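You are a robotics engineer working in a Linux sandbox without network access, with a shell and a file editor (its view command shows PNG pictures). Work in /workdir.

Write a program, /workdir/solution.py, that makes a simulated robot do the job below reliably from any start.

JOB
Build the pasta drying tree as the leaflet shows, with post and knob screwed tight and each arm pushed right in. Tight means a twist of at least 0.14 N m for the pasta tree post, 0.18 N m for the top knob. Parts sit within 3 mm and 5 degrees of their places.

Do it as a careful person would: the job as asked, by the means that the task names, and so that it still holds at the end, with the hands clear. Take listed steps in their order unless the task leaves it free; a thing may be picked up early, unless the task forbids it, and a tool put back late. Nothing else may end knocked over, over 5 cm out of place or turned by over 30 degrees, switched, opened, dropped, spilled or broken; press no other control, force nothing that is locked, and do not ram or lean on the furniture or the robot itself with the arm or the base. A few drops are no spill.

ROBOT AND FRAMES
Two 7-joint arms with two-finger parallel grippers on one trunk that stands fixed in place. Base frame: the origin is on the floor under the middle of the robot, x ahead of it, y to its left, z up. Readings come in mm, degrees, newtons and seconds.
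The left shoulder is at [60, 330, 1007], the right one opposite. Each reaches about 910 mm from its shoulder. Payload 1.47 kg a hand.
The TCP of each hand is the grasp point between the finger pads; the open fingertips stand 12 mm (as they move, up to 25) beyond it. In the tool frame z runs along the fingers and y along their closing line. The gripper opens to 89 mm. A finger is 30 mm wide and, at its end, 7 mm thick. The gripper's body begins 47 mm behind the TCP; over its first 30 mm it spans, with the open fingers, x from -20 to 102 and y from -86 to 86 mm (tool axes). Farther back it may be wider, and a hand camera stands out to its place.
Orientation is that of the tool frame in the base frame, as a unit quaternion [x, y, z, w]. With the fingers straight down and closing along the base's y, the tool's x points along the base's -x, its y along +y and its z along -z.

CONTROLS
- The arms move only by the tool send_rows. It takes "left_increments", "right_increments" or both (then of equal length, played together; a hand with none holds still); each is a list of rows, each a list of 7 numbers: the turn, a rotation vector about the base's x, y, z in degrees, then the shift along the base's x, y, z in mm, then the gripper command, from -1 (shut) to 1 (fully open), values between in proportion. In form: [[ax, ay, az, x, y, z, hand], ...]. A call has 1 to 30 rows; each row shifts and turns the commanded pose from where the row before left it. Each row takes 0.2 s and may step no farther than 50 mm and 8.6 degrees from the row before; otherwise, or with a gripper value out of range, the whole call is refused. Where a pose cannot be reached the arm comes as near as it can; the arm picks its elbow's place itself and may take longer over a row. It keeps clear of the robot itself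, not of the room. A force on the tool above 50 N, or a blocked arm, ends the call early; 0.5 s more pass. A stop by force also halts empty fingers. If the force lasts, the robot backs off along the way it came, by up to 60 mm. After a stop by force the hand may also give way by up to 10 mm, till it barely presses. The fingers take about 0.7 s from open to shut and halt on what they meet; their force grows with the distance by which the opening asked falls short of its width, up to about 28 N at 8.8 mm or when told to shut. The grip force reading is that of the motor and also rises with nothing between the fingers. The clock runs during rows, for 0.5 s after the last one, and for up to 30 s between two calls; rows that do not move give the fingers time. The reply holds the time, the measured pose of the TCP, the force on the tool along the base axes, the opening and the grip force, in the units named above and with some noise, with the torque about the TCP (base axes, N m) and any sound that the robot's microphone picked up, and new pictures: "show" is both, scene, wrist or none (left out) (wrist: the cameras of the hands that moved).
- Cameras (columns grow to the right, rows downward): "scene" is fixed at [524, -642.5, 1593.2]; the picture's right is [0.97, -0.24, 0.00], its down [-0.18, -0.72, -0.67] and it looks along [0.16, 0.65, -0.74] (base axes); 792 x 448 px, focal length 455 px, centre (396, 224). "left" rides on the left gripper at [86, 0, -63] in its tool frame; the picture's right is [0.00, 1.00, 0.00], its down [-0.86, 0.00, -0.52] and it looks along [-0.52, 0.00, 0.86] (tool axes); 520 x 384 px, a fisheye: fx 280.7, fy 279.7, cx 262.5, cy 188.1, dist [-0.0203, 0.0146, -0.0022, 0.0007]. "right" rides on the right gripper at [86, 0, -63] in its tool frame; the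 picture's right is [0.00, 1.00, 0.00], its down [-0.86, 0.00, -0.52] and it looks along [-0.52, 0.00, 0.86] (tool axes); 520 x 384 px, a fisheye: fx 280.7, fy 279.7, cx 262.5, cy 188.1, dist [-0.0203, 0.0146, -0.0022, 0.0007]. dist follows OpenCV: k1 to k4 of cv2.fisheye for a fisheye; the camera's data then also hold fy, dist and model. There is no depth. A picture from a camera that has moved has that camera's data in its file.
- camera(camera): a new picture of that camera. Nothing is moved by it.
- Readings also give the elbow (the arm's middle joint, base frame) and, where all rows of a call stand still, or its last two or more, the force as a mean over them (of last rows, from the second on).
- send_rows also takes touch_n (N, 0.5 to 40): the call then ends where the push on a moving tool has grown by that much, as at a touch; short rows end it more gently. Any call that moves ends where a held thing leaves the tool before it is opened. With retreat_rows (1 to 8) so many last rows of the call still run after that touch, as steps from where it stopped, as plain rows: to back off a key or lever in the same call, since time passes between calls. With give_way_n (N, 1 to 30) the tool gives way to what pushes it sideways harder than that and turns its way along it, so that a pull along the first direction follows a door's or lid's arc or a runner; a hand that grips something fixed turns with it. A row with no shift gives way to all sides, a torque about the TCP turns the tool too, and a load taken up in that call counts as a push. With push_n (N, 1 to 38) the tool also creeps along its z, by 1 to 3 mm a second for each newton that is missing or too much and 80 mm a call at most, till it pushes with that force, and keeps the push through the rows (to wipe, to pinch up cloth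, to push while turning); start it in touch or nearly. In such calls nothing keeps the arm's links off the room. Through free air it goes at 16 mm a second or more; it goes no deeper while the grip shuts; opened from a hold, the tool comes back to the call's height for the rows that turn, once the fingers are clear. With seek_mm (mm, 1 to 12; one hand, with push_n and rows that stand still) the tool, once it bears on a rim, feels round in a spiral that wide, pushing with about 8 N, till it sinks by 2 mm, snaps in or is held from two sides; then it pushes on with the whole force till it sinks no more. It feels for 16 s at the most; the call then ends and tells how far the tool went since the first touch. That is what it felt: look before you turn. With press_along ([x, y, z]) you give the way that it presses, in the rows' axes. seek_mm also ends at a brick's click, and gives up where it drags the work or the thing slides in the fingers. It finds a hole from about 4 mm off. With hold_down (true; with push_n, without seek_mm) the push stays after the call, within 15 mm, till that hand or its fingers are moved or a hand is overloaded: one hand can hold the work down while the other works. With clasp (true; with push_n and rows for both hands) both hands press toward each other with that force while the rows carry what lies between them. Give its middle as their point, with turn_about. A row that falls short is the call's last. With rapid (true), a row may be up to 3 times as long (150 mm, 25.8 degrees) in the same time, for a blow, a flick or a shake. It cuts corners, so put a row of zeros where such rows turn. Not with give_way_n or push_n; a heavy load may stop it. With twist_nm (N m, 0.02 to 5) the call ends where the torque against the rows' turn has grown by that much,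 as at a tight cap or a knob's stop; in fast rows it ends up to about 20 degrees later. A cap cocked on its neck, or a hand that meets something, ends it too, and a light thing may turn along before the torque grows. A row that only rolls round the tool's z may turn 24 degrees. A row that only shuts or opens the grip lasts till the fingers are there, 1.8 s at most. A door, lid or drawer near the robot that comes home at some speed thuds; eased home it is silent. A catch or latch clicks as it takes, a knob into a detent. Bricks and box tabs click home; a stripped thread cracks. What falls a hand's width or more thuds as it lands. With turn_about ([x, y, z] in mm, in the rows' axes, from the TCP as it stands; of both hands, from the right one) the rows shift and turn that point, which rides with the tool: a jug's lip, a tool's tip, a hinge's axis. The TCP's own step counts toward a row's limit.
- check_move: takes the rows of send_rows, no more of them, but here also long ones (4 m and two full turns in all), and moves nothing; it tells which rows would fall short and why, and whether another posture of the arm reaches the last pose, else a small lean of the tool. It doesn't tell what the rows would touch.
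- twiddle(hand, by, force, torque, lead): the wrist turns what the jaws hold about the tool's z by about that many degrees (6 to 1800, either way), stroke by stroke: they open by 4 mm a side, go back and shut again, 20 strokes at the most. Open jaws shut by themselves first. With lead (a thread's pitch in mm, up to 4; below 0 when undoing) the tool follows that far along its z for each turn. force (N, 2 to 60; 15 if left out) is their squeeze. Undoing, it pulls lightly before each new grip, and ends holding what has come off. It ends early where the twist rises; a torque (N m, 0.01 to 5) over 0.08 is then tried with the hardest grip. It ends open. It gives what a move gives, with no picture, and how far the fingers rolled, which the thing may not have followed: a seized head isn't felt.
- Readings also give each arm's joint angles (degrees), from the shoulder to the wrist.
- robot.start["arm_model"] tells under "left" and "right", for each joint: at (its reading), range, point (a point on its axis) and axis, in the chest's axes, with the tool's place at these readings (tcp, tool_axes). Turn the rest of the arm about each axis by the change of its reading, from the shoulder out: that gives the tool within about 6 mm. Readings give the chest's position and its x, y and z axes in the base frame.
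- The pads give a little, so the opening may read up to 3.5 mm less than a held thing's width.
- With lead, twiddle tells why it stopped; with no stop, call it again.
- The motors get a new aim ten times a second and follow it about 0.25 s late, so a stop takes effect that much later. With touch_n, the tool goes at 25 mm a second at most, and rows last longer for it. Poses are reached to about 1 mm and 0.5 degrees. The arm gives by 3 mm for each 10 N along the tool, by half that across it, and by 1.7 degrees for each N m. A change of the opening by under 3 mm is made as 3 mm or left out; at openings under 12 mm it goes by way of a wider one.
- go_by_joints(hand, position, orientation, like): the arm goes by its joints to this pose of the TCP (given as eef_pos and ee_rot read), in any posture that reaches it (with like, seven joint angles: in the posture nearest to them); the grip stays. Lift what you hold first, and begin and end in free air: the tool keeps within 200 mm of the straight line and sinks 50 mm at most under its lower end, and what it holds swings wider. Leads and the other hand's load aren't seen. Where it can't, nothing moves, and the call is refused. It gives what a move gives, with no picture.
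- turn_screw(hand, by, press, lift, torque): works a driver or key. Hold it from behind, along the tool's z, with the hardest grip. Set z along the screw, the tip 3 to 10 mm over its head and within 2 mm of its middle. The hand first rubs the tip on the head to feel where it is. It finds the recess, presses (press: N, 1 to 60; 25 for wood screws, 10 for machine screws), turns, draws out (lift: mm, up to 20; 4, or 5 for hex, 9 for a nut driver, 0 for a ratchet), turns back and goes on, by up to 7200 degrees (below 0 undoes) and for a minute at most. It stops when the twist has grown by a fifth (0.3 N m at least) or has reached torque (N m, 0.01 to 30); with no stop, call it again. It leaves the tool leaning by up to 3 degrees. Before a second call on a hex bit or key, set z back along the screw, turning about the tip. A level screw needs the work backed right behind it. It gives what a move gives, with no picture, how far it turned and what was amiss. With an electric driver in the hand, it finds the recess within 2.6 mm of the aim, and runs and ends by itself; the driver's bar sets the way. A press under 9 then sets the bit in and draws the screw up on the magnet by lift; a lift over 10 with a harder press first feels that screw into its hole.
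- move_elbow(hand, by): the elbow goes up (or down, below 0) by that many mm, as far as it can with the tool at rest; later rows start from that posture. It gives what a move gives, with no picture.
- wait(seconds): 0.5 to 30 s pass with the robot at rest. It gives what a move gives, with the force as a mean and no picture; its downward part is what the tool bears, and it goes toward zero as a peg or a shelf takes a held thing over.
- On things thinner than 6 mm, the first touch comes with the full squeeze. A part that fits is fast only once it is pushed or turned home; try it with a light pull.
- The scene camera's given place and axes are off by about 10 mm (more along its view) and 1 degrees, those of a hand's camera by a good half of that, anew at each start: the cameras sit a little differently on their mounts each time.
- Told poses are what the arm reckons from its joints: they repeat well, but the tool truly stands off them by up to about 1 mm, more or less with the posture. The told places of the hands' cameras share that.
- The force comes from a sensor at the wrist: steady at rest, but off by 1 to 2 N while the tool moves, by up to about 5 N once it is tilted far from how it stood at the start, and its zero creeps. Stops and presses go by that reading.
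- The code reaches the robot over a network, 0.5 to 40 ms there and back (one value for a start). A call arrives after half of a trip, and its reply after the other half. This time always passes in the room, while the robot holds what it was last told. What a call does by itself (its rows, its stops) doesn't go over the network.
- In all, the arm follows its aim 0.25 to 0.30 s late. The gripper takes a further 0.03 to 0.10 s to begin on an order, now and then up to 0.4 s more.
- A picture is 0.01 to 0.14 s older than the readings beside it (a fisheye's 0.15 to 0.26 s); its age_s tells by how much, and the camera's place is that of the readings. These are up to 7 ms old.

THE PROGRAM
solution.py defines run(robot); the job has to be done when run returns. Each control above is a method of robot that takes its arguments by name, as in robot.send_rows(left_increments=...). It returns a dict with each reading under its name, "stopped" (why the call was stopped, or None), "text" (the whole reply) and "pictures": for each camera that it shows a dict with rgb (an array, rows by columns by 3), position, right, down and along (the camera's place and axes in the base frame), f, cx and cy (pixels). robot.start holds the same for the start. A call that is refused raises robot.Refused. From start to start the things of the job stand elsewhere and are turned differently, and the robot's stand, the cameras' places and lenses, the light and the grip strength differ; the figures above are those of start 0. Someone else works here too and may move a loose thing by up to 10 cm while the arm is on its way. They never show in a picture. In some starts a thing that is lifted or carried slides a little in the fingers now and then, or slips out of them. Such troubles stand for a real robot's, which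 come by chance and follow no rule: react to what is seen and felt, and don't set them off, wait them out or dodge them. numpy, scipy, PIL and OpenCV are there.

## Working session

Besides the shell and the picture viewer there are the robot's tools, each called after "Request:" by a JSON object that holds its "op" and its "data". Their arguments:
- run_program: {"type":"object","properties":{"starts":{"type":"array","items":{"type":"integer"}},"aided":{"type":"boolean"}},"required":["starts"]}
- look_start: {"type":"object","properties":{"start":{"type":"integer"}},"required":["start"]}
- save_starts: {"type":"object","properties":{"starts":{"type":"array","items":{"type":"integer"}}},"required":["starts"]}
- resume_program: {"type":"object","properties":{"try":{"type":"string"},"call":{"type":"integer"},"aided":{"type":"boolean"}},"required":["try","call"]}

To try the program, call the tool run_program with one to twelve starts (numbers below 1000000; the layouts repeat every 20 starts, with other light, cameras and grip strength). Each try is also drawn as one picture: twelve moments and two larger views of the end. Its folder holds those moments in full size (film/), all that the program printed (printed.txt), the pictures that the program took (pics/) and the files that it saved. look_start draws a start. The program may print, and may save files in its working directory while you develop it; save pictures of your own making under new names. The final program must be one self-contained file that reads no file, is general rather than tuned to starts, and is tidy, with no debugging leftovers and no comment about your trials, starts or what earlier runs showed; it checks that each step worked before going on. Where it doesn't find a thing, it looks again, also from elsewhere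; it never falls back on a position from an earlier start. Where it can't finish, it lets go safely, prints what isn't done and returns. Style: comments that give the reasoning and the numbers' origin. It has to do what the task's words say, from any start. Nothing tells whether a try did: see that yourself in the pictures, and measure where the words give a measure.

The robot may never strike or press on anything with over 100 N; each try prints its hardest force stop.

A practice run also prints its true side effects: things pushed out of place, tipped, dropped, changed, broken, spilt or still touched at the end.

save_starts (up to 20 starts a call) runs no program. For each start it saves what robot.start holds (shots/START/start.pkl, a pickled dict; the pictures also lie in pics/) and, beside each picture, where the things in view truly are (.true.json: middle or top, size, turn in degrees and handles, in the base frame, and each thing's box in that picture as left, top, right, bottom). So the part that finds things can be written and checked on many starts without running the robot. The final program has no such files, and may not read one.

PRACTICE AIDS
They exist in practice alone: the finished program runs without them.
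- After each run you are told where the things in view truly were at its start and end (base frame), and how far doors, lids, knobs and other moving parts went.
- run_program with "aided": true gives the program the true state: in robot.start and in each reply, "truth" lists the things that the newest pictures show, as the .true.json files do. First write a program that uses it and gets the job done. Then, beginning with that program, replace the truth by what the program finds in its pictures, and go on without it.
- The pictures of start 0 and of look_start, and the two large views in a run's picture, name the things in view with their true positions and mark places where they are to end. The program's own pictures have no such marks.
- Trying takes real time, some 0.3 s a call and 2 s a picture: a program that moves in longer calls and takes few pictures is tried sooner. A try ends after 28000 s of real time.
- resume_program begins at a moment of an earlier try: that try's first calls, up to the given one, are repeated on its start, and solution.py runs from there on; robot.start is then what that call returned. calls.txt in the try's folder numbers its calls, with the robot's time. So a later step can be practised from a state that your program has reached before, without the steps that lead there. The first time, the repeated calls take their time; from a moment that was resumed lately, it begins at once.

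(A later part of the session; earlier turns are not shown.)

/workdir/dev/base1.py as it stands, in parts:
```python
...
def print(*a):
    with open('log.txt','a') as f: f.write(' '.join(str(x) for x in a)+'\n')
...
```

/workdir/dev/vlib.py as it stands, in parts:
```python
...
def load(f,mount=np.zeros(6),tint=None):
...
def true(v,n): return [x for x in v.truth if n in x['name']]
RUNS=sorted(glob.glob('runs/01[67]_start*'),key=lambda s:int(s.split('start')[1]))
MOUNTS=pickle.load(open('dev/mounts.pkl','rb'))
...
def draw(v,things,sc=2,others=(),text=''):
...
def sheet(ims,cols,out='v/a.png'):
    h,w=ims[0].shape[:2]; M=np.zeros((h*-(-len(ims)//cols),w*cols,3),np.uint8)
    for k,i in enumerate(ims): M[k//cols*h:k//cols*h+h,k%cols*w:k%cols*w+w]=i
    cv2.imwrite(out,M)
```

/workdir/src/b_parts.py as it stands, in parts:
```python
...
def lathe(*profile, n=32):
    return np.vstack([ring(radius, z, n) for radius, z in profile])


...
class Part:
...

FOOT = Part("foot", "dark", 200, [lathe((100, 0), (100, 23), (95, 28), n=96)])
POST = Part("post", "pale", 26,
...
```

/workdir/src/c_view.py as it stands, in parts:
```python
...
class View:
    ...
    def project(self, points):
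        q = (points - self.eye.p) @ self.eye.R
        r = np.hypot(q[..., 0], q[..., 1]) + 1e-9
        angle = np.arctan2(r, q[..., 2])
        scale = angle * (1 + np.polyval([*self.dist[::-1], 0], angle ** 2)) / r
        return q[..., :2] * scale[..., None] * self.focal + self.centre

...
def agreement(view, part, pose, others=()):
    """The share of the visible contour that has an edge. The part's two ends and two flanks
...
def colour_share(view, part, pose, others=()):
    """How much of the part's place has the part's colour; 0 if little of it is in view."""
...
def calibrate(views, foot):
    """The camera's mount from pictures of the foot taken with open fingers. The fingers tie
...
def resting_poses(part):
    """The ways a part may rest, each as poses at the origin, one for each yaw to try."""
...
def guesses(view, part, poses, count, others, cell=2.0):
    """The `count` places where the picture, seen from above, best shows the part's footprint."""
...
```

```bash
cd /workdir && cat dev/base1.py && cat solution.py | head -250
```

```text
import numpy as np, pickle, cv2
from scipy.spatial.transform import Rotation as Rot
np.set_printoptions(precision=2, suppress=True, linewidth=200)
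UP=np.array([0,0,1.])
def print(*a):
    with open('log.txt','a') as f: f.write(' '.join(str(x) for x in a)+'\n')
def V(*a): return np.array(a,float)
def unit(v):
    v=np.asarray(v,float); return v/np.linalg.norm(v)
def frame(z,x):
    z=unit(z); x=np.asarray(x,float); x=unit(x-z*(x@z)); return np.column_stack([x,np.cross(z,x),z])
def rot(axis,deg): return Rot.from_rotvec(unit(axis)*np.radians(deg)).as_matrix()
def lean(az,tilt):
    """fingers point down, leaning by tilt towards azimuth az, camera on the upper/far side"""
    return rot(UP,az)@rot([0,1,0],-tilt)@frame([0,0,-1],[1,0,0])
CAM=np.array([86,0,-63.])
def G(w): return float(np.clip(w/44.4-1,-1,1))
class Bot:
    def __init__(s,robot):
        s.r=robot; s.last=dict(robot.start); s.grip={'left':1.,'right':1.}
        s.cmd={h:s.pose(h) for h in('left','right')}
    def upd(s,r):
        s.last.update(r); return r
    def sync(s,h): s.cmd[h]=s.pose(h)
    def pose(s,h): return np.array(s.last[h+'_eef_pos'],float), Rot.from_quat(s.last[h+'_ee_rot']).as_matrix()
    def rep(s,h,tag=''):
        r=s.last; q,Q=s.pose(h); p,R=s.cmd[h]
        extra=[l for l in r['text'].split('\n') if not l.startswith(('left_','right_','time','chest','left joints','right joints'))]
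        print(tag,h[0],'at',q,'e',np.round(q-p,1),'a',np.round(Rot.from_matrix(Q@R.T).as_rotvec(degrees=True),1),'F',r[h+'_ft_force'],'T',r[h+'_torque'],'gap',r[h+'_finger_gap'],r[h+'_grasp_force'],'J',[int(j) for j in r[h+'_joint angles']],'t',r['time'],*extra)
    def send(s,h,rows,tag='',**kw):
        while rows:
            r=s.upd(s.r.send_rows(**{h+'_increments':rows[:30]},**kw))
            p,R=s.cmd[h]
            a=np.array(kw.get('turn_about',[0,0,0]),float); al=R.T@a
            for w in rows[:30]:
                c=p+R@al+w[3:6]; R=Rot.from_rotvec(w[:3],degrees=True).as_matrix()@R; p=c-R@al
            s.cmd[h]=(p,R); s.grip[h]=rows[:30][-1][6]; rows=rows[30:]
            if r['stopped']: break
        s.rep(h,tag)
        if r['stopped'] or 'push_n' in kw or 'give_way_n' in kw: s.sync(h)
        return r
    def rows(s,h,p,R=None,step=35,turn=7,grip=None,frm=None):
        p0,R0=frm or s.cmd[h]
        if R is None: R=R0
        if p is None: p=p0
        rv=Rot.from_matrix(R@R0.T).as_rotvec(degrees=True); d=np.asarray(p,float)-p0
        n=int(max(1,np.ceil(np.linalg.norm(d)/step),np.ceil(np.linalg.norm(rv)/turn)))
        g=s.grip[h] if grip is None else grip
        return [[*map(float,rv/n),*map(float,d/n),g]]*n
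    def move(s,h,p,R=None,step=35,turn=7,grip=None,tag='',**kw):
        return s.send(h,s.rows(h,p,R,step,turn,grip),tag,**kw)
    def by(s,h,d,**kw): return s.move(h,s.cmd[h][0]+d,**kw)
    def still(s,h,n=2,**kw): return s.send(h,[[0,0,0,0,0,0,s.grip[h]]]*n,**kw)
    def hand(s,h,g,n=1): s.grip[h]=g; return s.still(h,n,tag='grip')
    def joints(s,h,p,R,like):
        s.upd(s.r.go_by_joints(hand=h,position=list(map(float,p)),orientation=list(Rot.from_matrix(R).as_quat()),like=like)); s.cmd[h]=(np.array(p,float),R); s.rep(h,'joints'); s.sync(h)
    def snap(s,c,name):
        r=s.r.camera(camera=c); p=r['pictures'][c]; s.truth=r.get('truth')
        pickle.dump(dict(pic=p,last={k:v for k,v in s.last.items() if k not in('pictures',)},truth=s.truth),open(name+'.pkl','wb'))
        cv2.imwrite(name+'.png',p['rgb'][...,::-1]); return p
    def tell(s,*names):
        t=s.truth
        if isinstance(t,dict): t=t.get('things',t)
        for x in t:
            if any(n in x['name'] for n in names): print('   TRUE',x['name'],x['centre'],'yaw',x['yaw'],'tilt',x['tilt'],x['foot_top_z'])
    def look(s,h,target,along,dist,up=(0,0,1)):
        a=unit(along); u=np.asarray(up,float); u=unit(u-a*(u@a))
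        c,sn=0.8556,0.5176
        R=frame(c*a+sn*u,-sn*a+c*u); p=np.asarray(target,float)-a*dist-R@CAM
        return s.move(h,p,R)
    def swing(s,h,axis,deg,dz=0,turn=8,**kw):
        n=int(np.ceil(abs(deg)/turn)); off=np.asarray(axis,float)-s.cmd[h][0]; off[2]=0
        return s.send(h,[[0,0,deg/n,0,0,dz/n,s.grip[h]]]*n,turn_about=list(map(float,off)),tag='swing',**kw)
    def where(s,name):
        return [x for x in s.truth if name in x['name']]
    def stroke(s,h,axis,deg,grip,turn=8.4,**kw):
        n=int(np.ceil(abs(deg)/turn)); off=np.asarray(axis,float)-s.cmd[h][0]; off[2]=0
        return s.send(h,[[0,0,0,0,0,0,grip]]+[[0,0,deg/n,0,0,0,grip]]*n,turn_about=list(map(float,off)),tag='stroke',**kw)
    def yaws(s,cam,*names):
        s.snap(cam,'tmp'); print('   YAW',*['%s %s %d t%d;'%(x['name'].replace('pasta tree ','')[:5],[int(v) for v in x['centre']],x['yaw'],x['tilt']) for x in s.truth if any(n in x['name'] for n in names)])
    def both(s,dl,dr,n=1,tag='',**kw):
        rl=[[0,0,0,*map(float,np.asarray(dl)/n),s.grip['left']]]*n+[[0,0,0,0,0,0,s.grip['left']]]*2
        rr=[[0,0,0,*map(float,np.asarray(dr)/n),s.grip['right']]]*n+[[0,0,0,0,0,0,s.grip['right']]]*2
        r=s.upd(s.r.send_rows(left_increments=rl,right_increments=rr,**kw))
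        for h,d in(('left',dl),('right',dr)):
            s.cmd[h]=(s.cmd[h][0]+d,s.cmd[h][1]); s.rep(h,tag)
        return r
    def rods(s,cam,hub='six'):
        s.snap(cam,'tmp'); hb=s.where(hub)
        c=np.array(hb[0]['centre']) if hb else np.zeros(3)
        print('   ROD hub',c,hb and (hb[0]['yaw'],hb[0]['tilt']),[ (x['centre'],'r',float(round(np.linalg.norm((x['centre']-c)[:2]),1)),x['yaw'],x['foot_top_z']) for x in s.where('drying arm') if x['centre'][2]>800])
import numpy as np, pickle, cv2
from scipy.spatial.transform import Rotation as Rot
np.set_printoptions(precision=2, suppress=True, linewidth=200)
UP=np.array([0,0,1.])
def print(*a):
    with open('log.txt','a') as f: f.write(' '.join(str(x) for x in a)+'\n')
def V(*a): return np.array(a,float)
def unit(v):
    v=np.asarray(v,float); return v/np.linalg.norm(v)
def frame(z,x):
    z=unit(z); x=np.asarray(x,float); x=unit(x-z*(x@z)); return np.column_stack([x,np.cross(z,x),z])
def rot(axis,deg): return Rot.from_rotvec(unit(axis)*np.radians(deg)).as_matrix()
def lean(az,tilt):
    """fingers point down, leaning by tilt towards azimuth az, camera on the upper/far side"""
    return rot(UP,az)@rot([0,1,0],-tilt)@frame([0,0,-1],[1,0,0])
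CAM=np.array([86,0,-63.])
def G(w): return float(np.clip(w/44.4-1,-1,1))
class Bot:
    def __init__(s,robot):
        s.r=robot; s.last=dict(robot.start); s.grip={'left':1.,'right':1.}
        s.cmd={h:s.pose(h) for h in('left','right')}
    def upd(s,r):
        s.last.update(r); return r
    def sync(s,h): s.cmd[h]=s.pose(h)
    def pose(s,h): return np.array(s.last[h+'_eef_pos'],float), Rot.from_quat(s.last[h+'_ee_rot']).as_matrix()
    def rep(s,h,tag=''):
        r=s.last; q,Q=s.pose(h); p,R=s.cmd[h]
        extra=[l for l in r['text'].split('\n') if not l.startswith(('left_','right_','time','chest','left joints','right joints'))]
        print(tag,h[0],'at',q,'e',np.round(q-p,1),'a',np.round(Rot.from_matrix(Q@R.T).as_rotvec(degrees=True),1),'F',r[h+'_ft_force'],'T',r[h+'_torque'],'gap',r[h+'_finger_gap'],r[h+'_grasp_force'],'J',[int(j) for j in r[h+'_joint angles']],'t',r['time'],*extra)
    def send(s,h,rows,tag='',**kw):
        while rows:
            r=s.upd(s.r.send_rows(**{h+'_increments':rows[:30]},**kw))
            p,R=s.cmd[h]
            a=np.array(kw.get('turn_about',[0,0,0]),float); al=R.T@a
            for w in rows[:30]:
                c=p+R@al+w[3:6]; R=Rot.from_rotvec(w[:3],degrees=True).as_matrix()@R; p=c-R@al
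            s.cmd[h]=(p,R); s.grip[h]=rows[:30][-1][6]; rows=rows[30:]
            if r['stopped']: break
        s.rep(h,tag)
        if r['stopped'] or 'push_n' in kw or 'give_way_n' in kw: s.sync(h)
        return r
    def rows(s,h,p,R=None,step=35,turn=7,grip=None,frm=None):
        p0,R0=frm or s.cmd[h]
        if R is None: R=R0
        if p is None: p=p0
        rv=Rot.from_matrix(R@R0.T).as_rotvec(degrees=True); d=np.asarray(p,float)-p0
        n=int(max(1,np.ceil(np.linalg.norm(d)/step),np.ceil(np.linalg.norm(rv)/turn)))
        g=s.grip[h] if grip is None else grip
        return [[*map(float,rv/n),*map(float,d/n),g]]*n
    def move(s,h,p,R=None,step=35,turn=7,grip=None,tag='',**kw):
        return s.send(h,s.rows(h,p,R,step,turn,grip),tag,**kw)
    def by(s,h,d,**kw): return s.move(h,s.cmd[h][0]+d,**kw)
    def still(s,h,n=2,**kw): return s.send(h,[[0,0,0,0,0,0,s.grip[h]]]*n,**kw)
    def hand(s,h,g,n=1): s.grip[h]=g; return s.still(h,n,tag='grip')
    def joints(s,h,p,R,like):
        s.upd(s.r.go_by_joints(hand=h,position=list(map(float,p)),orientation=list(Rot.from_matrix(R).as_quat()),like=like)); s.cmd[h]=(np.array(p,float),R); s.rep(h,'joints'); s.sync(h)
    def snap(s,c,name):
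        r=s.r.camera(camera=c); p=r['pictures'][c]; s.truth=r.get('truth')
        pickle.dump(dict(pic=p,last={k:v for k,v in s.last.items() if k not in('pictures',)},truth=s.truth),open(name+'.pkl','wb'))
        cv2.imwrite(name+'.png',p['rgb'][...,::-1]); return p
    def tell(s,*names):
        t=s.truth
        if isinstance(t,dict): t=t.get('things',t)
        for x in t:
            if any(n in x['name'] for n in names): print('   TRUE',x['name'],x['centre'],'yaw',x['yaw'],'tilt',x['tilt'],x['foot_top_z'])
    def look(s,h,target,along,dist,up=(0,0,1)):
        a=unit(along); u=np.asarray(up,float); u=unit(u-a*(u@a))
        c,sn=0.8556,0.5176
        R=frame(c*a+sn*u,-sn*a+c*u); p=np.asarray(target,float)-a*dist-R@CAM
        return s.move(h,p,R)
    def swing(s,h,axis,deg,dz=0,turn=8,**kw):
        n=int(np.ceil(abs(deg)/turn)); off=np.asarray(axis,float)-s.cmd[h][0]; off[2]=0
        return s.send(h,[[0,0,deg/n,0,0,dz/n,s.grip[h]]]*n,turn_about=list(map(float,off)),tag='swing',**kw)
    def where(s,name):
        return [x for x in s.truth if name in x['name']]
    def stroke(s,h,axis,deg,grip,turn=8.4,**kw):
        n=int(np.ceil(abs(deg)/turn)); off=np.asarray(axis,float)-s.cmd[h][0]; off[2]=0
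        return s.send(h,[[0,0,0,0,0,0,grip]]+[[0,0,deg/n,0,0,0,grip]]*n,turn_about=list(map(float,off)),tag='stroke',**kw)
    def yaws(s,cam,*names):
        s.snap(cam,'tmp'); print('   YAW',*['%s %s %d t%d;'%(x['name'].replace('pasta tree ','')[:5],[int(v) for v in x['centre']],x['yaw'],x['tilt']) for x in s.truth if any(n in x['name'] for n in names)])
    def both(s,dl,dr,n=1,tag='',**kw):
        rl=[[0,0,0,*map(float,np.asarray(dl)/n),s.grip['left']]]*n+[[0,0,0,0,0,0,s.grip['left']]]*2
        rr=[[0,0,0,*map(float,np.asarray(dr)/n),s.grip['right']]]*n+[[0,0,0,0,0,0,s.grip['right']]]*2
        r=s.upd(s.r.send_rows(left_increments=rl,right_increments=rr,**kw))
        for h,d in(('left',dl),('right',dr)):
            s.cmd[h]=(s.cmd[h][0]+d,s.cmd[h][1]); s.rep(h,tag)
        return r
    def rods(s,cam,hub='six'):
        s.snap(cam,'tmp'); hb=s.where(hub)
        c=np.array(hb[0]['centre']) if hb else np.zeros(3)
        print('   ROD hub',c,hb and (hb[0]['yaw'],hb[0]['tilt']),[ (x['centre'],'r',float(round(np.linalg.norm((x['centre']-c)[:2]),1)),x['yaw'],x['foot_top_z']) for x in s.where('drying arm') if x['centre'][2]>800])
def run(robot):
    b=Bot(robot); L,Rt='left','right'; known={}
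    def note():
        for x in b.truth or []:
            known.setdefault(x['name'],[])
            l=known[x['name']]
            if 'arm' in x['name']:
                l[:]=[y for y in l if np.linalg.norm(V(*y['centre'])-x['centre'])>12]+[x]
            else: l[:]=[x]
    def snap(h,name):
        b.snap(h,name); note()
    def get(n): return [x for k in known if n in k for x in known[k]]
    pickle.dump({k:v for k,v in robot.start.items()},open('start.pkl','wb'))
    for h,s in((L,1),(Rt,-1)):
        b.joints(h,[560,s*280,1060],lean(0,31),[0,0,0,110,0,70,0] if h==L else [20,0,0,110,0,70,0])
    for h,s in((L,1),(Rt,-1)):
        T=V(680,s*220,745)
        for i,(az,t,d) in enumerate([(0,31,420),(-45,50,310),(-45,12,290),(0,31,250),(45,12,290),(45,50,310)]):
            R=lean(az*s,t); a=R@V(-.5176,0,.8556)
            b.send(h,b.rows(h,T-a*d-R@CAM,R,step=48,turn=8.4)+[[0,0,0,0,0,0,1]]*2); snap(h,'c%s%d'%(h[0],i))
        b.move(h,[520,s*330,1050],lean(0,31),step=48,turn=8.4)
    def near(n,p):
        return min([x for x in b.truth if n in x['name']],key=lambda x:np.linalg.norm(V(*x['centre'])-p))
    def show(tag,x): print('  T',tag,x['name'],x['centre'],x['yaw'],x['tilt'])
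    def visit(h,n,x,tag,tilt,dz,w,off=0,az0=0):
        show('before',x)
        for k in range(2):
            yaw=x['yaw']; m={'six':60,'square':90}.get(n,180)
            az={'post':(yaw+180)%180-90,'long':(yaw+90)%180-90,'short':(yaw+90)%180-90,'six':(yaw+90+30)%60-30,'square':(yaw+45)%90-45}.get(n,az0)
            p=V(*x['centre'])+rot(UP,az)@V(off,0,dz)
            b.send(h,b.rows(h,p+V(0,0,70),lean(az,tilt),step=48,turn=8.4,grip=G(w))+[[0,0,0,0,0,0,G(w)]]*2); snap(h,tag+'_h%d'%k)
            y=near(n,x['centre']); show('hover',y)
            moved=np.linalg.norm(V(*y['centre'])-x['centre'])>3; x=y
            if not moved: break
            print('MOVED',n)
        b.move(h,p+V(0,0,42),step=14); b.still(h); snap(h,tag+'_l'); y=near(n,x['centre'])
        if np.linalg.norm(V(*y['centre'])-x['centre'])>4: print('MOVED LOW',n); b.by(h,V(0,0,60)); snap(h,tag+'_x'); return
        r=b.move(h,p,step=14,touch_n=5); b.still(h); snap(h,tag+'_d'); y=near(n,x['centre'])
        if np.linalg.norm(V(*y['centre'])-x['centre'])>4: print('MOVED LATE',n); b.by(h,V(0,0,100)); snap(h,tag+'_x'); return
        b.hand(h,-1); snap(h,tag+'_g'); y=near(n,x['centre']); show('grip',y)
        for q,R in((p+V(0,0,60),None),(p+V(-20,0,220),lean(az,90 if n=='post' else tilt)),(p+V(-20,-80 if h==L else 80,230),None),(p+V(-20,0,220),None)):
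            r=b.move(h,q,R,step=20)
            if r[h+'_finger_gap']<3:
                print('LOST',n,q-p); b.move(h,p+V(0,0,140),lean(az,tilt),grip=1); b.still(h,5); snap(h,tag+'_x'); return
        b.still(h,3); snap(h,tag+'_u')
        show('up',near(n,b.pose(h)[0])); print('   rel',b.pose(h)[1].T@(V(*near(n,b.pose(h)[0])['centre'])-b.pose(h)[0]),'was',lean(az,tilt).T@(V(*y['centre'])-p))
        b.move(h,p+V(0,0,60),lean(az,tilt)); b.move(h,p+V(0,0,15),step=14); b.move(h,p+V(0,0,1),step=14,touch_n=5); b.hand(h,G(w)); b.by(h,V(0,0,70))
    jobs=[(L,'post',0,0,8,48,-30,0),(Rt,'six',0,40,16,80,0,0),(Rt,'spacer',0,40,12,50,0,15),(Rt,'square',0,40,16,78,0,0),(Rt,'knob',0,40,15,56,0,15),
          (L,'long',0,40,12,24,0,0),(L,'long',3,40,12,24,0,0),(Rt,'short',3,40,12,24,0,0),(Rt,'short',1,40,12,24,0,0)]
    for j,(h,n,i,tilt,dz,w,off,az0) in enumerate(jobs):
        try:
            x=sorted([x for x in get(n) if x['centre'][2]<800],key=lambda x:x['centre'][1])[i]
            visit(h,n,x,'j%d%s'%(j,n),tilt,dz,w,off,az0)
        except Exception as e: print('ERR',n,repr(e)); b.sync(h); b.hand(h,G(w)); b.by(h,V(0,0,70))
        if j+1==len(jobs) or jobs[j+1][0]!=h:
            f=get('foot')[0]['centre']
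            if j<5: 
                b.send(h,b.rows(h,V(f[0]-40,f[1],900),lean(-20 if h==L else 25,40),step=48,turn=8.4,grip=1)+[[0,0,0,0,0,0,1]]*2); snap(h,'f'+h[0])
            b.move(h,[520,330 if h==L else -330,1000],lean(0,31),step=48,turn=8.4)
```

```bash
cd /workdir && ls runs/015_start0 runs/014_start0 runs/013_start0 runs/012_start0 runs/011_start0 runs/010_start0 runs/009_start0 runs/008_start0 runs/007_start0 | tr '\n' ' ' ; cat dev/mont.py; python dev/mont.py v/a.png 3 1 runs/016_start1/cl0.png runs/016_start1/cr0.png runs/016_start1/cr1.png runs/016_start1/cr3.png runs/016_start1/cr5.png runs/016_start1/fr.png
```

```text
runs/007_start0: calls.txt film film.png log.txt p0.pkl p0.png p1.pkl p1.png p2.pkl p2.png pics printed.txt q0.pkl q0.png q1.pkl q1.png q2.pkl q2.png r0.pkl r0.png r1.pkl r1.png r2.pkl r2.png s0.pkl s0.png s1.pkl s1.png s2.pkl s2.png solution.py t0.pkl t0.png t1.pkl t1.png t2.pkl t2.png  runs/008_start0: a2.pkl a2.png a3.pkl a3.png calls.txt film film.png log.txt p0.pkl p0.png pics printed.txt q0.pkl q0.png r0.pkl r0.png s0.pkl s0.png solution.py t0.pkl t0.png  runs/009_start0: a2.pkl a2.png a3.pkl a3.png calls.txt film film.png log.txt pics printed.txt s0.pkl s0.png solution.py t0.pkl t0.png  runs/010_start0: calls.txt film film.png log.txt pics printed.txt solution.py tmp.pkl tmp.png  runs/011_start0: calls.txt film film.png log.txt p0.pkl p0.png p1.pkl p1.png p2.pkl p2.png p3.pkl p3.png pics printed.txt q0.pkl q0.png q1.pkl q1.png q2.pkl q2.png q3.pkl q3.png q4.pkl q4.png q5.pkl q5.png q6.pkl q6.png q7.pkl q7.png q8.pkl q8.png r0.pkl r0.png s0.pkl s0.png solution.py tmp.pkl tmp.png  runs/012_start0: calls.txt film film.png log.txt pics printed.txt q0.pkl q0.png q1.pkl q1.png q2.pkl q2.png q3.pkl q3.png solution.py tmp.pkl tmp.png  runs/013_start0: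 calls.txt film film.png log.txt pics printed.txt q0.pkl q0.png s0.pkl s0.png solution.py tmp.pkl tmp.png  runs/014_start0: calls.txt film film.png log.txt pics printed.txt q0.pkl q0.png q1.pkl q1.png s0.pkl s0.png solution.py tmp.pkl tmp.png  runs/015_start0: calls.txt film film.png log.txt pics printed.txt q0.pkl q0.png q1.pkl q1.png q2.pkl q2.png q3.pkl q3.png q4.pkl q4.png s0.pkl s0.png solution.py tmp.pkl tmp.png import sys,cv2,numpy as np
# mont.py out cols scale files...
out,cols,sc=sys.argv[1],int(sys.argv[2]),float(sys.argv[3]); fs=sys.argv[4:]
ims=[]
for f in fs:
    im=cv2.imread(f); im=cv2.resize(im,None,fx=sc,fy=sc,interpolation=cv2.INTER_CUBIC if sc>1 else cv2.INTER_AREA)
    cv2.putText(im,f.split('/')[-1][:-4],(4,14),0,0.5,(0,255,255),1); ims.append(im)
h=max(i.shape[0] for i in ims);w=max(i.shape[1] for i in ims)
M=np.zeros((h*-(-len(ims)//cols),w*cols,3),np.uint8)
for k,i in enumerate(ims): M[k//cols*h:k//cols*h+i.shape[0],k%cols*w:k%cols*w+i.shape[1]]=i
cv2.imwrite(out,M)
```

View /workdir/v/a.png

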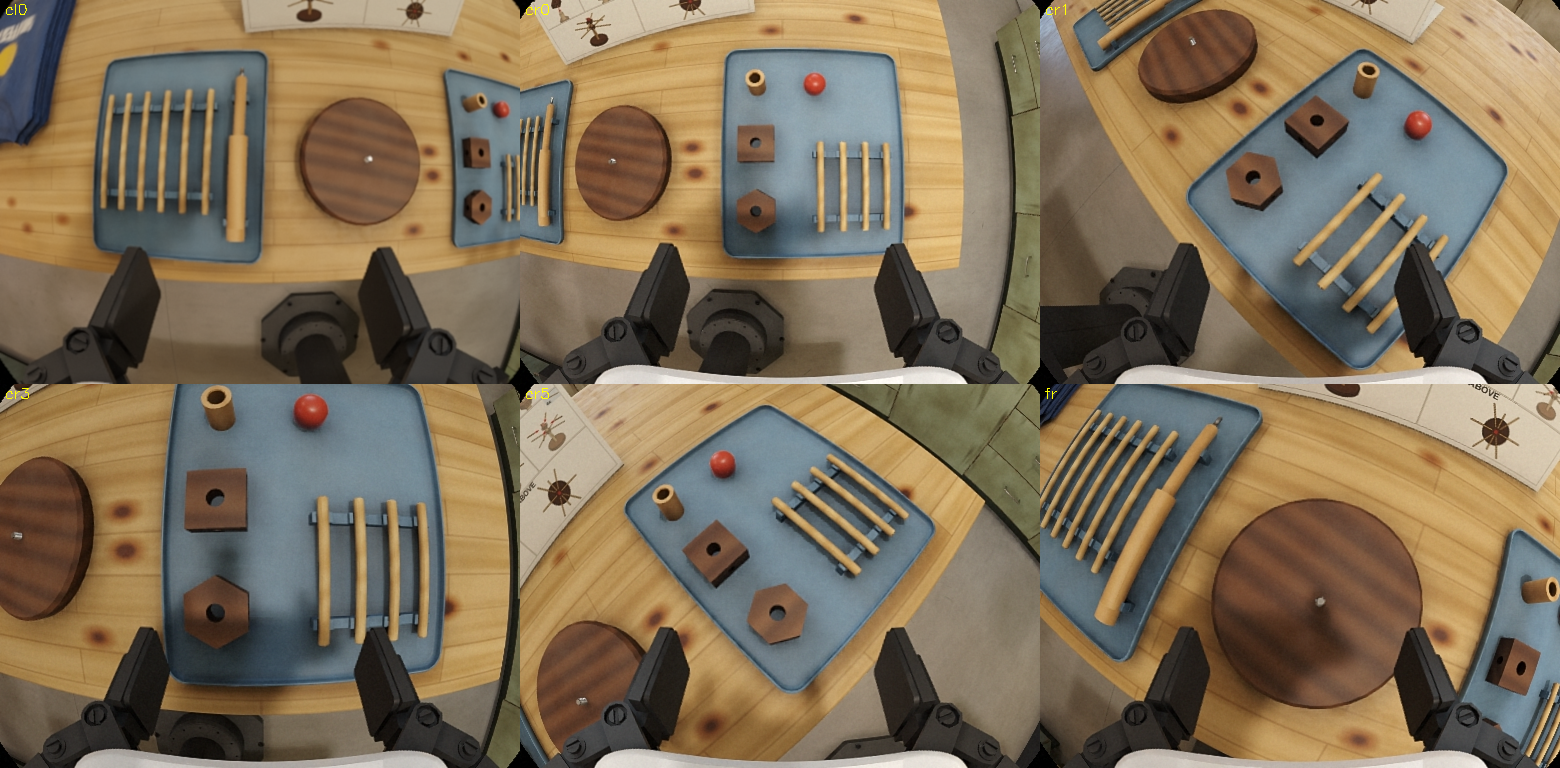

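View /workdir/start0/pics/000_scene.png

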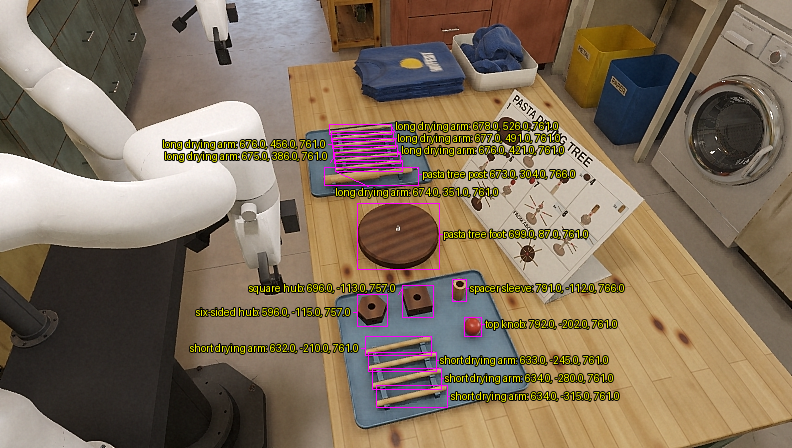

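```bash
cd /workdir && cat > dev/t2.py <<'E'
exec(open('dev/vlib.py').read())
ims=[]
for d in RUNS[:1]:
    for h in 'lr':
        vs=[load(f'{d}/c{h}{i}.pkl') for i in (0,1,3,5)]+[load(f'{d}/f{h}.pkl')]
        g=guesses(vs[0],FOOT,resting_poses(FOOT)[0],1,())
        print(g[0].p,colour_share(vs[0],FOOT,g[0]))
        m,f,sc=calibrate(vs,g[0]); print(d,h,m-MOUNTS[d][vs[0].hand],round(sc,2),f.p,true(vs[0],'foot')[0]['centre'])
        for v in vs[:3]: ims.append(draw(v,[(FOOT,f)],1,text='%.2f'%agreement(v,FOOT,f)))
sheet(ims,3)
E
python dev/t2.py
```

```text
[722.   69.2 740. ] 0.9258310198783875
runs/016_start1 l [-0.11 -0.21  0.11 -0.09 -0.03 -0.09] 0.67 [724.04  62.45 740.  ] [724.0, 62.0, 761.0]
[728.   47.5 740. ] 0.8773040175437927
runs/016_start1 r [ 0.05  0.04  0.11  0.   -0.03 -0.05] 0.66 [724.64  61.6  740.  ] [724.0, 62.0, 761.0]
```

View /workdir/v/a.png

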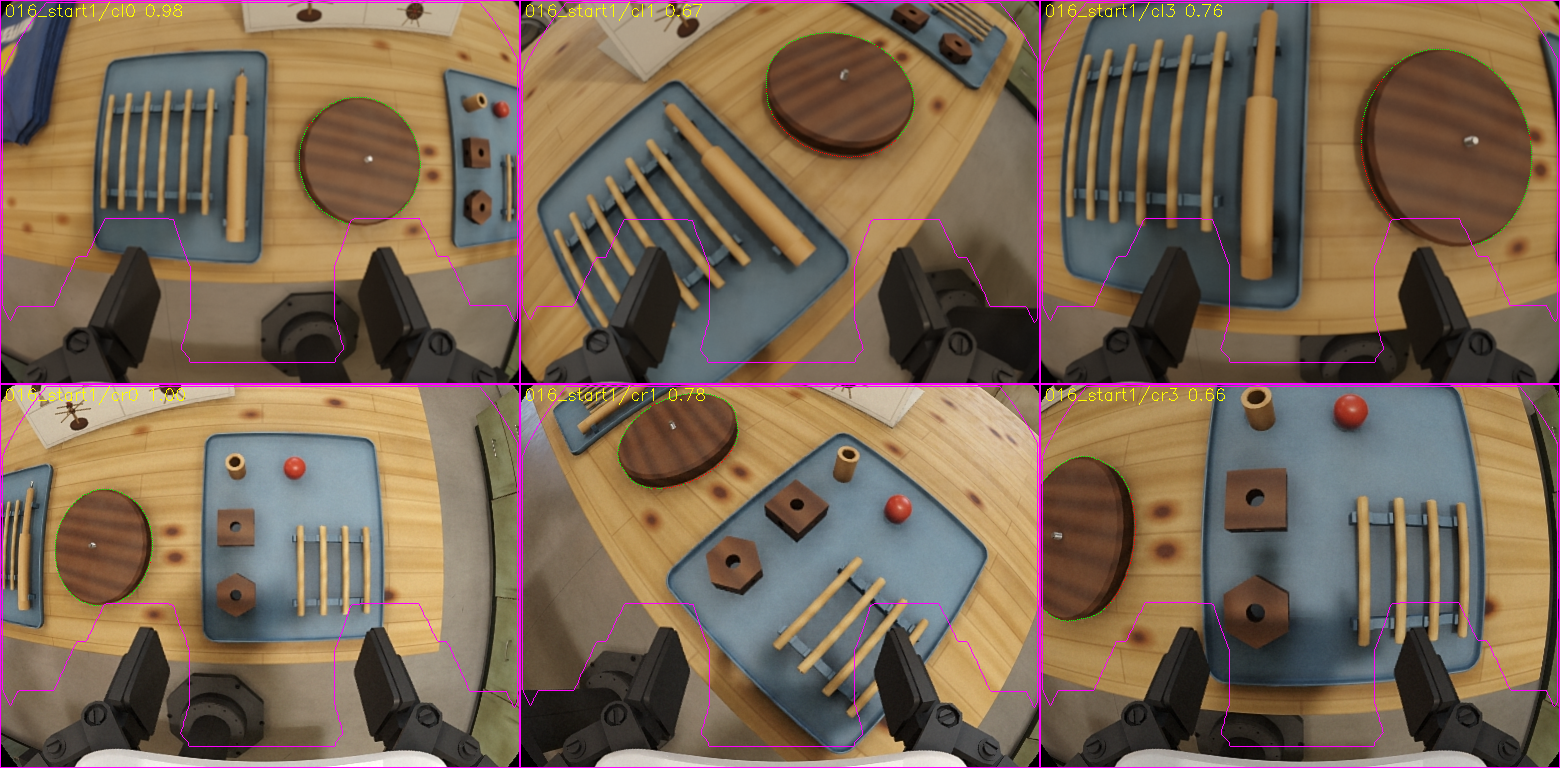

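```bash
cd /workdir && cat > dev/t2.py <<'E'
exec(open('dev/vlib.py').read())
ims=[]
for d in RUNS[:12:2]:
    for h in 'lr':
        vs=[load(f'{d}/c{h}{i}.pkl') for i in (0,1,3,5)]+[load(f'{d}/f{h}.pkl')]
        g=guesses(vs[0],FOOT,resting_poses(FOOT)[0],1,())
        m,f,sc=calibrate(vs,g[0])
        out=[]
        for z0 in (0,1,2,3,4):
            P=Part("foot", "dark", 200, [lathe((100, z0), (100, 23), (95, 28), n=96)])
            out.append(min(agreement(v,P,f) for v in vs))
        print(d,h,np.array(out))
        if len(ims)<2:
            v=vs[1]; im=draw(v,[(FOOT,f)],5); c=(v.project(f.p[None])[0]*5).astype(int); ims.append(im[max(0,c[1]-250):max(0,c[1]-250)+600,c[0]-400:c[0]+400])
sheet(ims,2)
E
python dev/t2.py
```

```text
runs/016_start1 l [0.67 0.71 0.81 0.78 0.78]
runs/016_start1 r [0.66 0.94 0.94 0.94 0.94]
runs/016_start3 l [0.68 0.66 0.64 0.64 0.61]
runs/016_start3 r [0.49 0.54 0.75 0.91 0.91]
runs/016_start5 l [0.76 0.89 0.89 0.89 0.89]
runs/016_start5 r [0.06 0.06 0.1  0.27 0.4 ]
runs/017_start7 l [0.72 0.93 0.95 0.95 0.95]
runs/017_start7 r [0.61 0.53 0.47 0.36 0.33]
runs/017_start9 l [0.63 0.61 0.54 0.47 0.46]
runs/017_start9 r [0.42 0.46 0.78 0.91 0.9 ]
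runs/017_start11 l [0.66 0.71 0.72 0.72 0.71]
runs/017_start11 r [0. 0. 0. 0. 0.]
```

View /workdir/v/a.png

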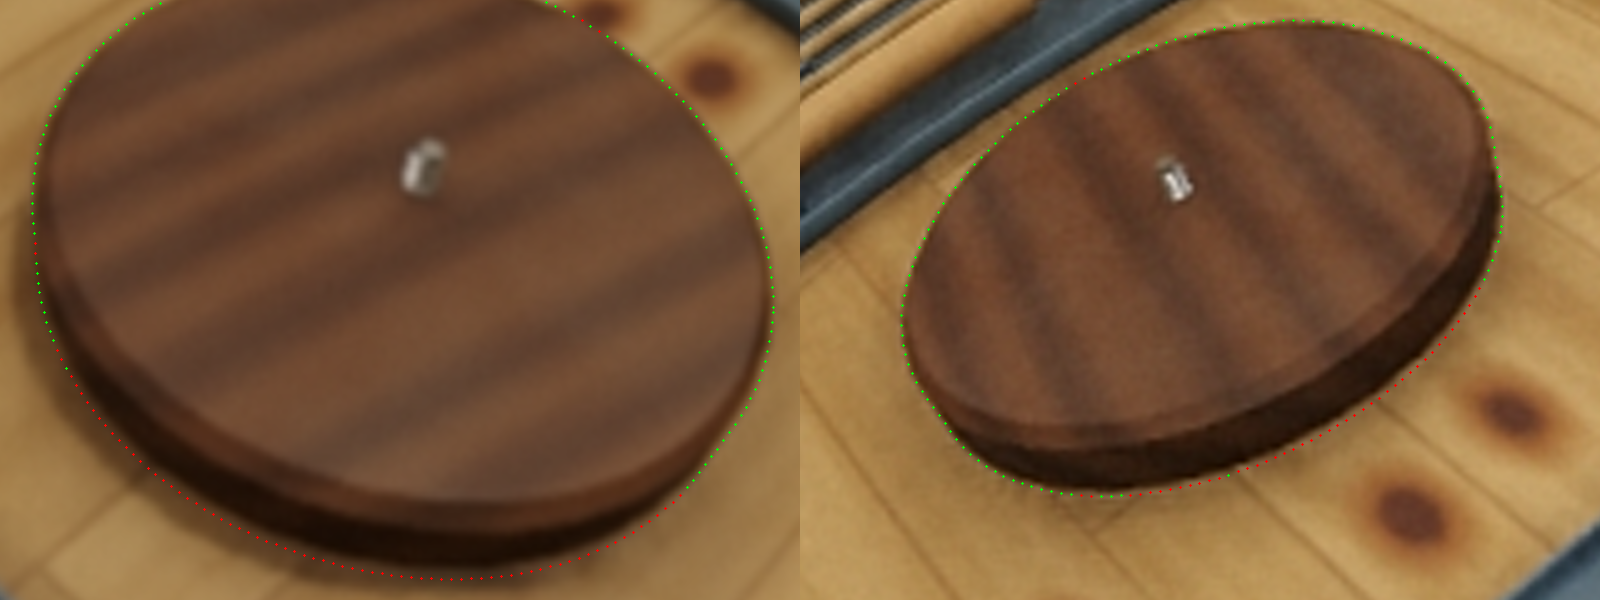

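```bash
cd /workdir && sed -i 's/lathe((100, 0), (100, 23), (95, 28), n=96)/lathe((100, 3), (100, 23), (95, 28), n=96)/' src/b_parts.py && cat dev/e7.py dev/e8.py dev/e9.py; grep -E "stroke|YAW" runs/010_start0/log.txt | cut -c1-260 | tail -22
```

```text
def run(robot):
    b=Bot(robot); L,Rt='left','right'; b.grip[Rt]=G(74); b.grip[L]=G(60)
    c=V(699,87.3,0); p=V(793,-201,776)
    b.move(Rt,[640,-120,1000],lean(10,40))
    b.move(Rt,p+V(0,0,80),grip=G(56)); b.snap(Rt,'p0')
    b.move(Rt,p,step=20); b.hand(Rt,-1); b.snap(Rt,'q0'); b.tell('knob')
    b.by(Rt,V(0,0,60),step=15); b.move(Rt,[640,-40,1080]); b.move(Rt,c+V(0,0,1028+32+8),lean(31+40,40)); b.still(Rt,3); b.snap(Rt,'r0'); b.tell('knob','post')
    b.move(Rt,c+V(0,0,1040),step=2,touch_n=3); b.still(Rt,3); b.snap(Rt,'s0'); b.tell('knob','post')
    for i in range(24):
        r=b.swing(Rt,c,-80,-0.3,twist_nm=0.15)
        if r['stopped']:
            b.still(Rt,3); b.snap(Rt,'a2'); b.tell('knob','hub','post','foot'); break
        b.hand(Rt,G(44))
        if i%4==0: b.snap(Rt,'a3'); b.tell('knob','hub')
        b.swing(Rt,c,80); b.hand(Rt,-1)
    for i in range(7):
        b.swing(Rt,c,-2); b.snap(Rt,'a2'); b.tell('knob','square','post','foot')
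    b.hand(Rt,G(60)); b.by(Rt,V(0,0,50)); b.snap(Rt,'t0'); b.tell('knob','hub','post','foot'); b.still(Rt)
def run(robot):
    b=Bot(robot); L,Rt='left','right'; b.grip[Rt]=G(60); b.grip[L]=G(60)
    c=V(696,76.3,0)
    b.move(L,[620,260,900],lean(-50,35),grip=-1)
    p=c+rot(UP,130)@V(70,0,0)
    b.move(L,p+V(0,0,820)); b.move(L,p+V(0,0,800),step=5)
    for i in range(8): b.by(L,V(0,0,-3)); b.still(L,2,tag='  rest')
    b.move(Rt,c+V(0,0,1100),lean(31+45,30),grip=G(46))
    z=1035+14
    for i in range(16):
        b.move(Rt,c+V(0,0,z),lean(31+45,30)) if i%4==0 else None
        r=b.stroke(Rt,c,-90,-1,twist_nm=0.15)
        if r['stopped']:
            b.still(Rt,3); b.snap(Rt,'a2'); b.tell('knob','hub','post','foot'); break
        b.stroke(Rt,c,90,G(46)); z-=0.25
        if i%4==0: b.snap(Rt,'a3'); b.tell('knob','hub')
    for i in range(8):
        b.swing(Rt,c,-2); b.snap(Rt,'a2'); b.tell('knob','hub','post','foot')
    b.hand(Rt,G(60)); b.by(Rt,V(0,0,50)); b.snap(Rt,'t0'); b.tell('knob','hub','post','foot'); b.snap('scene','s0'); b.still(Rt)
def run(robot):
    b=Bot(robot); L,Rt='left','right'; b.grip[Rt]=G(60); b.grip[L]=-1
    c=V(696,76,0); A=('knob','hub','post','foot')
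    b.by(L,V(-30,30,60)); b.sync(L); b.move(L,[560,300,1000]); b.yaws(Rt,*A)
    # turn the square hub, nothing held
    b.move(Rt,c+V(0,0,1080),lean(20,40),grip=G(76)); b.move(Rt,c+V(0,0,1018),step=15); b.hand(Rt,-1); b.yaws(Rt,*A)
    for d in (-6,-6,6,6): b.swing(Rt,c,d,turn=1); b.yaws(Rt,*A)
    b.hand(Rt,G(76)); b.by(Rt,V(0,0,60)); b.sync(Rt)
    b.move(Rt,c+V(0,0,1090),lean(60,30),grip=G(46)); b.move(Rt,c+V(0,0,1047),step=15); b.hand(Rt,-1); b.yaws(Rt,*A)
    for t in (0.15,0.2,0.25,0.3,0.35,0.4,0.5):
        b.hand(Rt,G(46)); b.still(Rt); b.sync(Rt); b.move(Rt,c+V(0,0,1047),lean(50,30)); b.hand(Rt,-1)
        print('twist',t); b.swing(Rt,c,-15,turn=0.5,twist_nm=t); b.yaws(Rt,*A)
   YAW foot [696, 76, 761] -179 t0; six-s [696, 75, 931] -72 t0; squar [696, 76, 1002] -70 t0; post [696, 76, 898] -125 t0; top k [696, 76, 1032] -143 t0;
   YAW foot [696, 76, 761] -179 t0; six-s [696, 75, 931] -72 t0; squar [696, 76, 1002] -70 t0; post [696, 76, 898] -125 t0; top k [696, 76, 1032] -143 t0;
   YAW foot [696, 76, 761] -179 t0; six-s [696, 76, 931] -74 t0; squar [696, 76, 1002] -75 t0; post [696, 76, 898] -127 t0; top k [696, 76, 1032] -148 t0;
   YAW foot [696, 77, 761] 179 t0; six-s [696, 76, 931] -76 t0; squar [696, 76, 1002] -81 t0; post [696, 77, 898] -129 t0; top k [696, 76, 1032] -154 t0;
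   YAW foot [696, 77, 761] 179 t0; six-s [696, 76, 931] -71 t0; squar [696, 76, 1002] -77 t0; post [696, 76, 898] -124 t0; top k [696, 76, 1032] -149 t0;
   YAW foot [696, 77, 761] 179 t0; six-s [696, 76, 931] -65 t0; squar [696, 76, 1002] -70 t0; post [696, 76, 898] -118 t0; top k [696, 76, 1032] -143 t0;
   YAW foot [696, 77, 761] 179 t0; six-s [696, 76, 931] -65 t0; squar [696, 76, 1002] -70 t0; post [696, 77, 898] -118 t0; top k [696, 76, 1032] -143 t0;
   YAW foot [696, 77, 761] 179 t0; six-s [696, 77, 931] -65 t0; squar [696, 77, 1002] -71 t0; post [696, 77, 898] -118 t0; top k [696, 77, 1032] -143 t0;
   YAW foot [696, 77, 761] 179 t0; six-s [696, 77, 931] -66 t0; squar [696, 77, 1002] -72 t0; post [696, 77, 898] -119 t0; top k [696, 77, 1032] -144 t0;
   YAW foot [696, 77, 761] 179 t0; six-s [697, 76, 931] -69 t0; squar [697, 76, 1002] -75 t0; post [696, 77, 898] -122 t0; top k [696, 77, 1032] -147 t0;
   YAW foot [696, 77, 761] 179 t0; six-s [697, 76, 931] -76 t0; squar [697, 76, 1002] -82 t0; post [696, 77, 898] -129 t0; top k [696, 77, 1032] -155 t0;
   YAW foot [696, 77, 761] 179 t0; six-s [697, 76, 931] -76 t0; squar [697, 76, 1002] -82 t0; post [696, 77, 898] -129 t0; top k [696, 77, 1032] -155 t0;
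   YAW foot [696, 77, 761] 179 t0; six-s [697, 76, 931] -76 t0; squar [697, 76, 1002] -82 t0; post [696, 77, 898] -129 t0; top k [696, 77, 1032] -155 t0;
   YAW foot [696, 75, 761] 177 t0; six-s [696, 75, 931] -78 t0; squar [696, 75, 1002] -84 t0; post [696, 75, 898] -131 t0; top k [696, 75, 1032] -161 t0;
```

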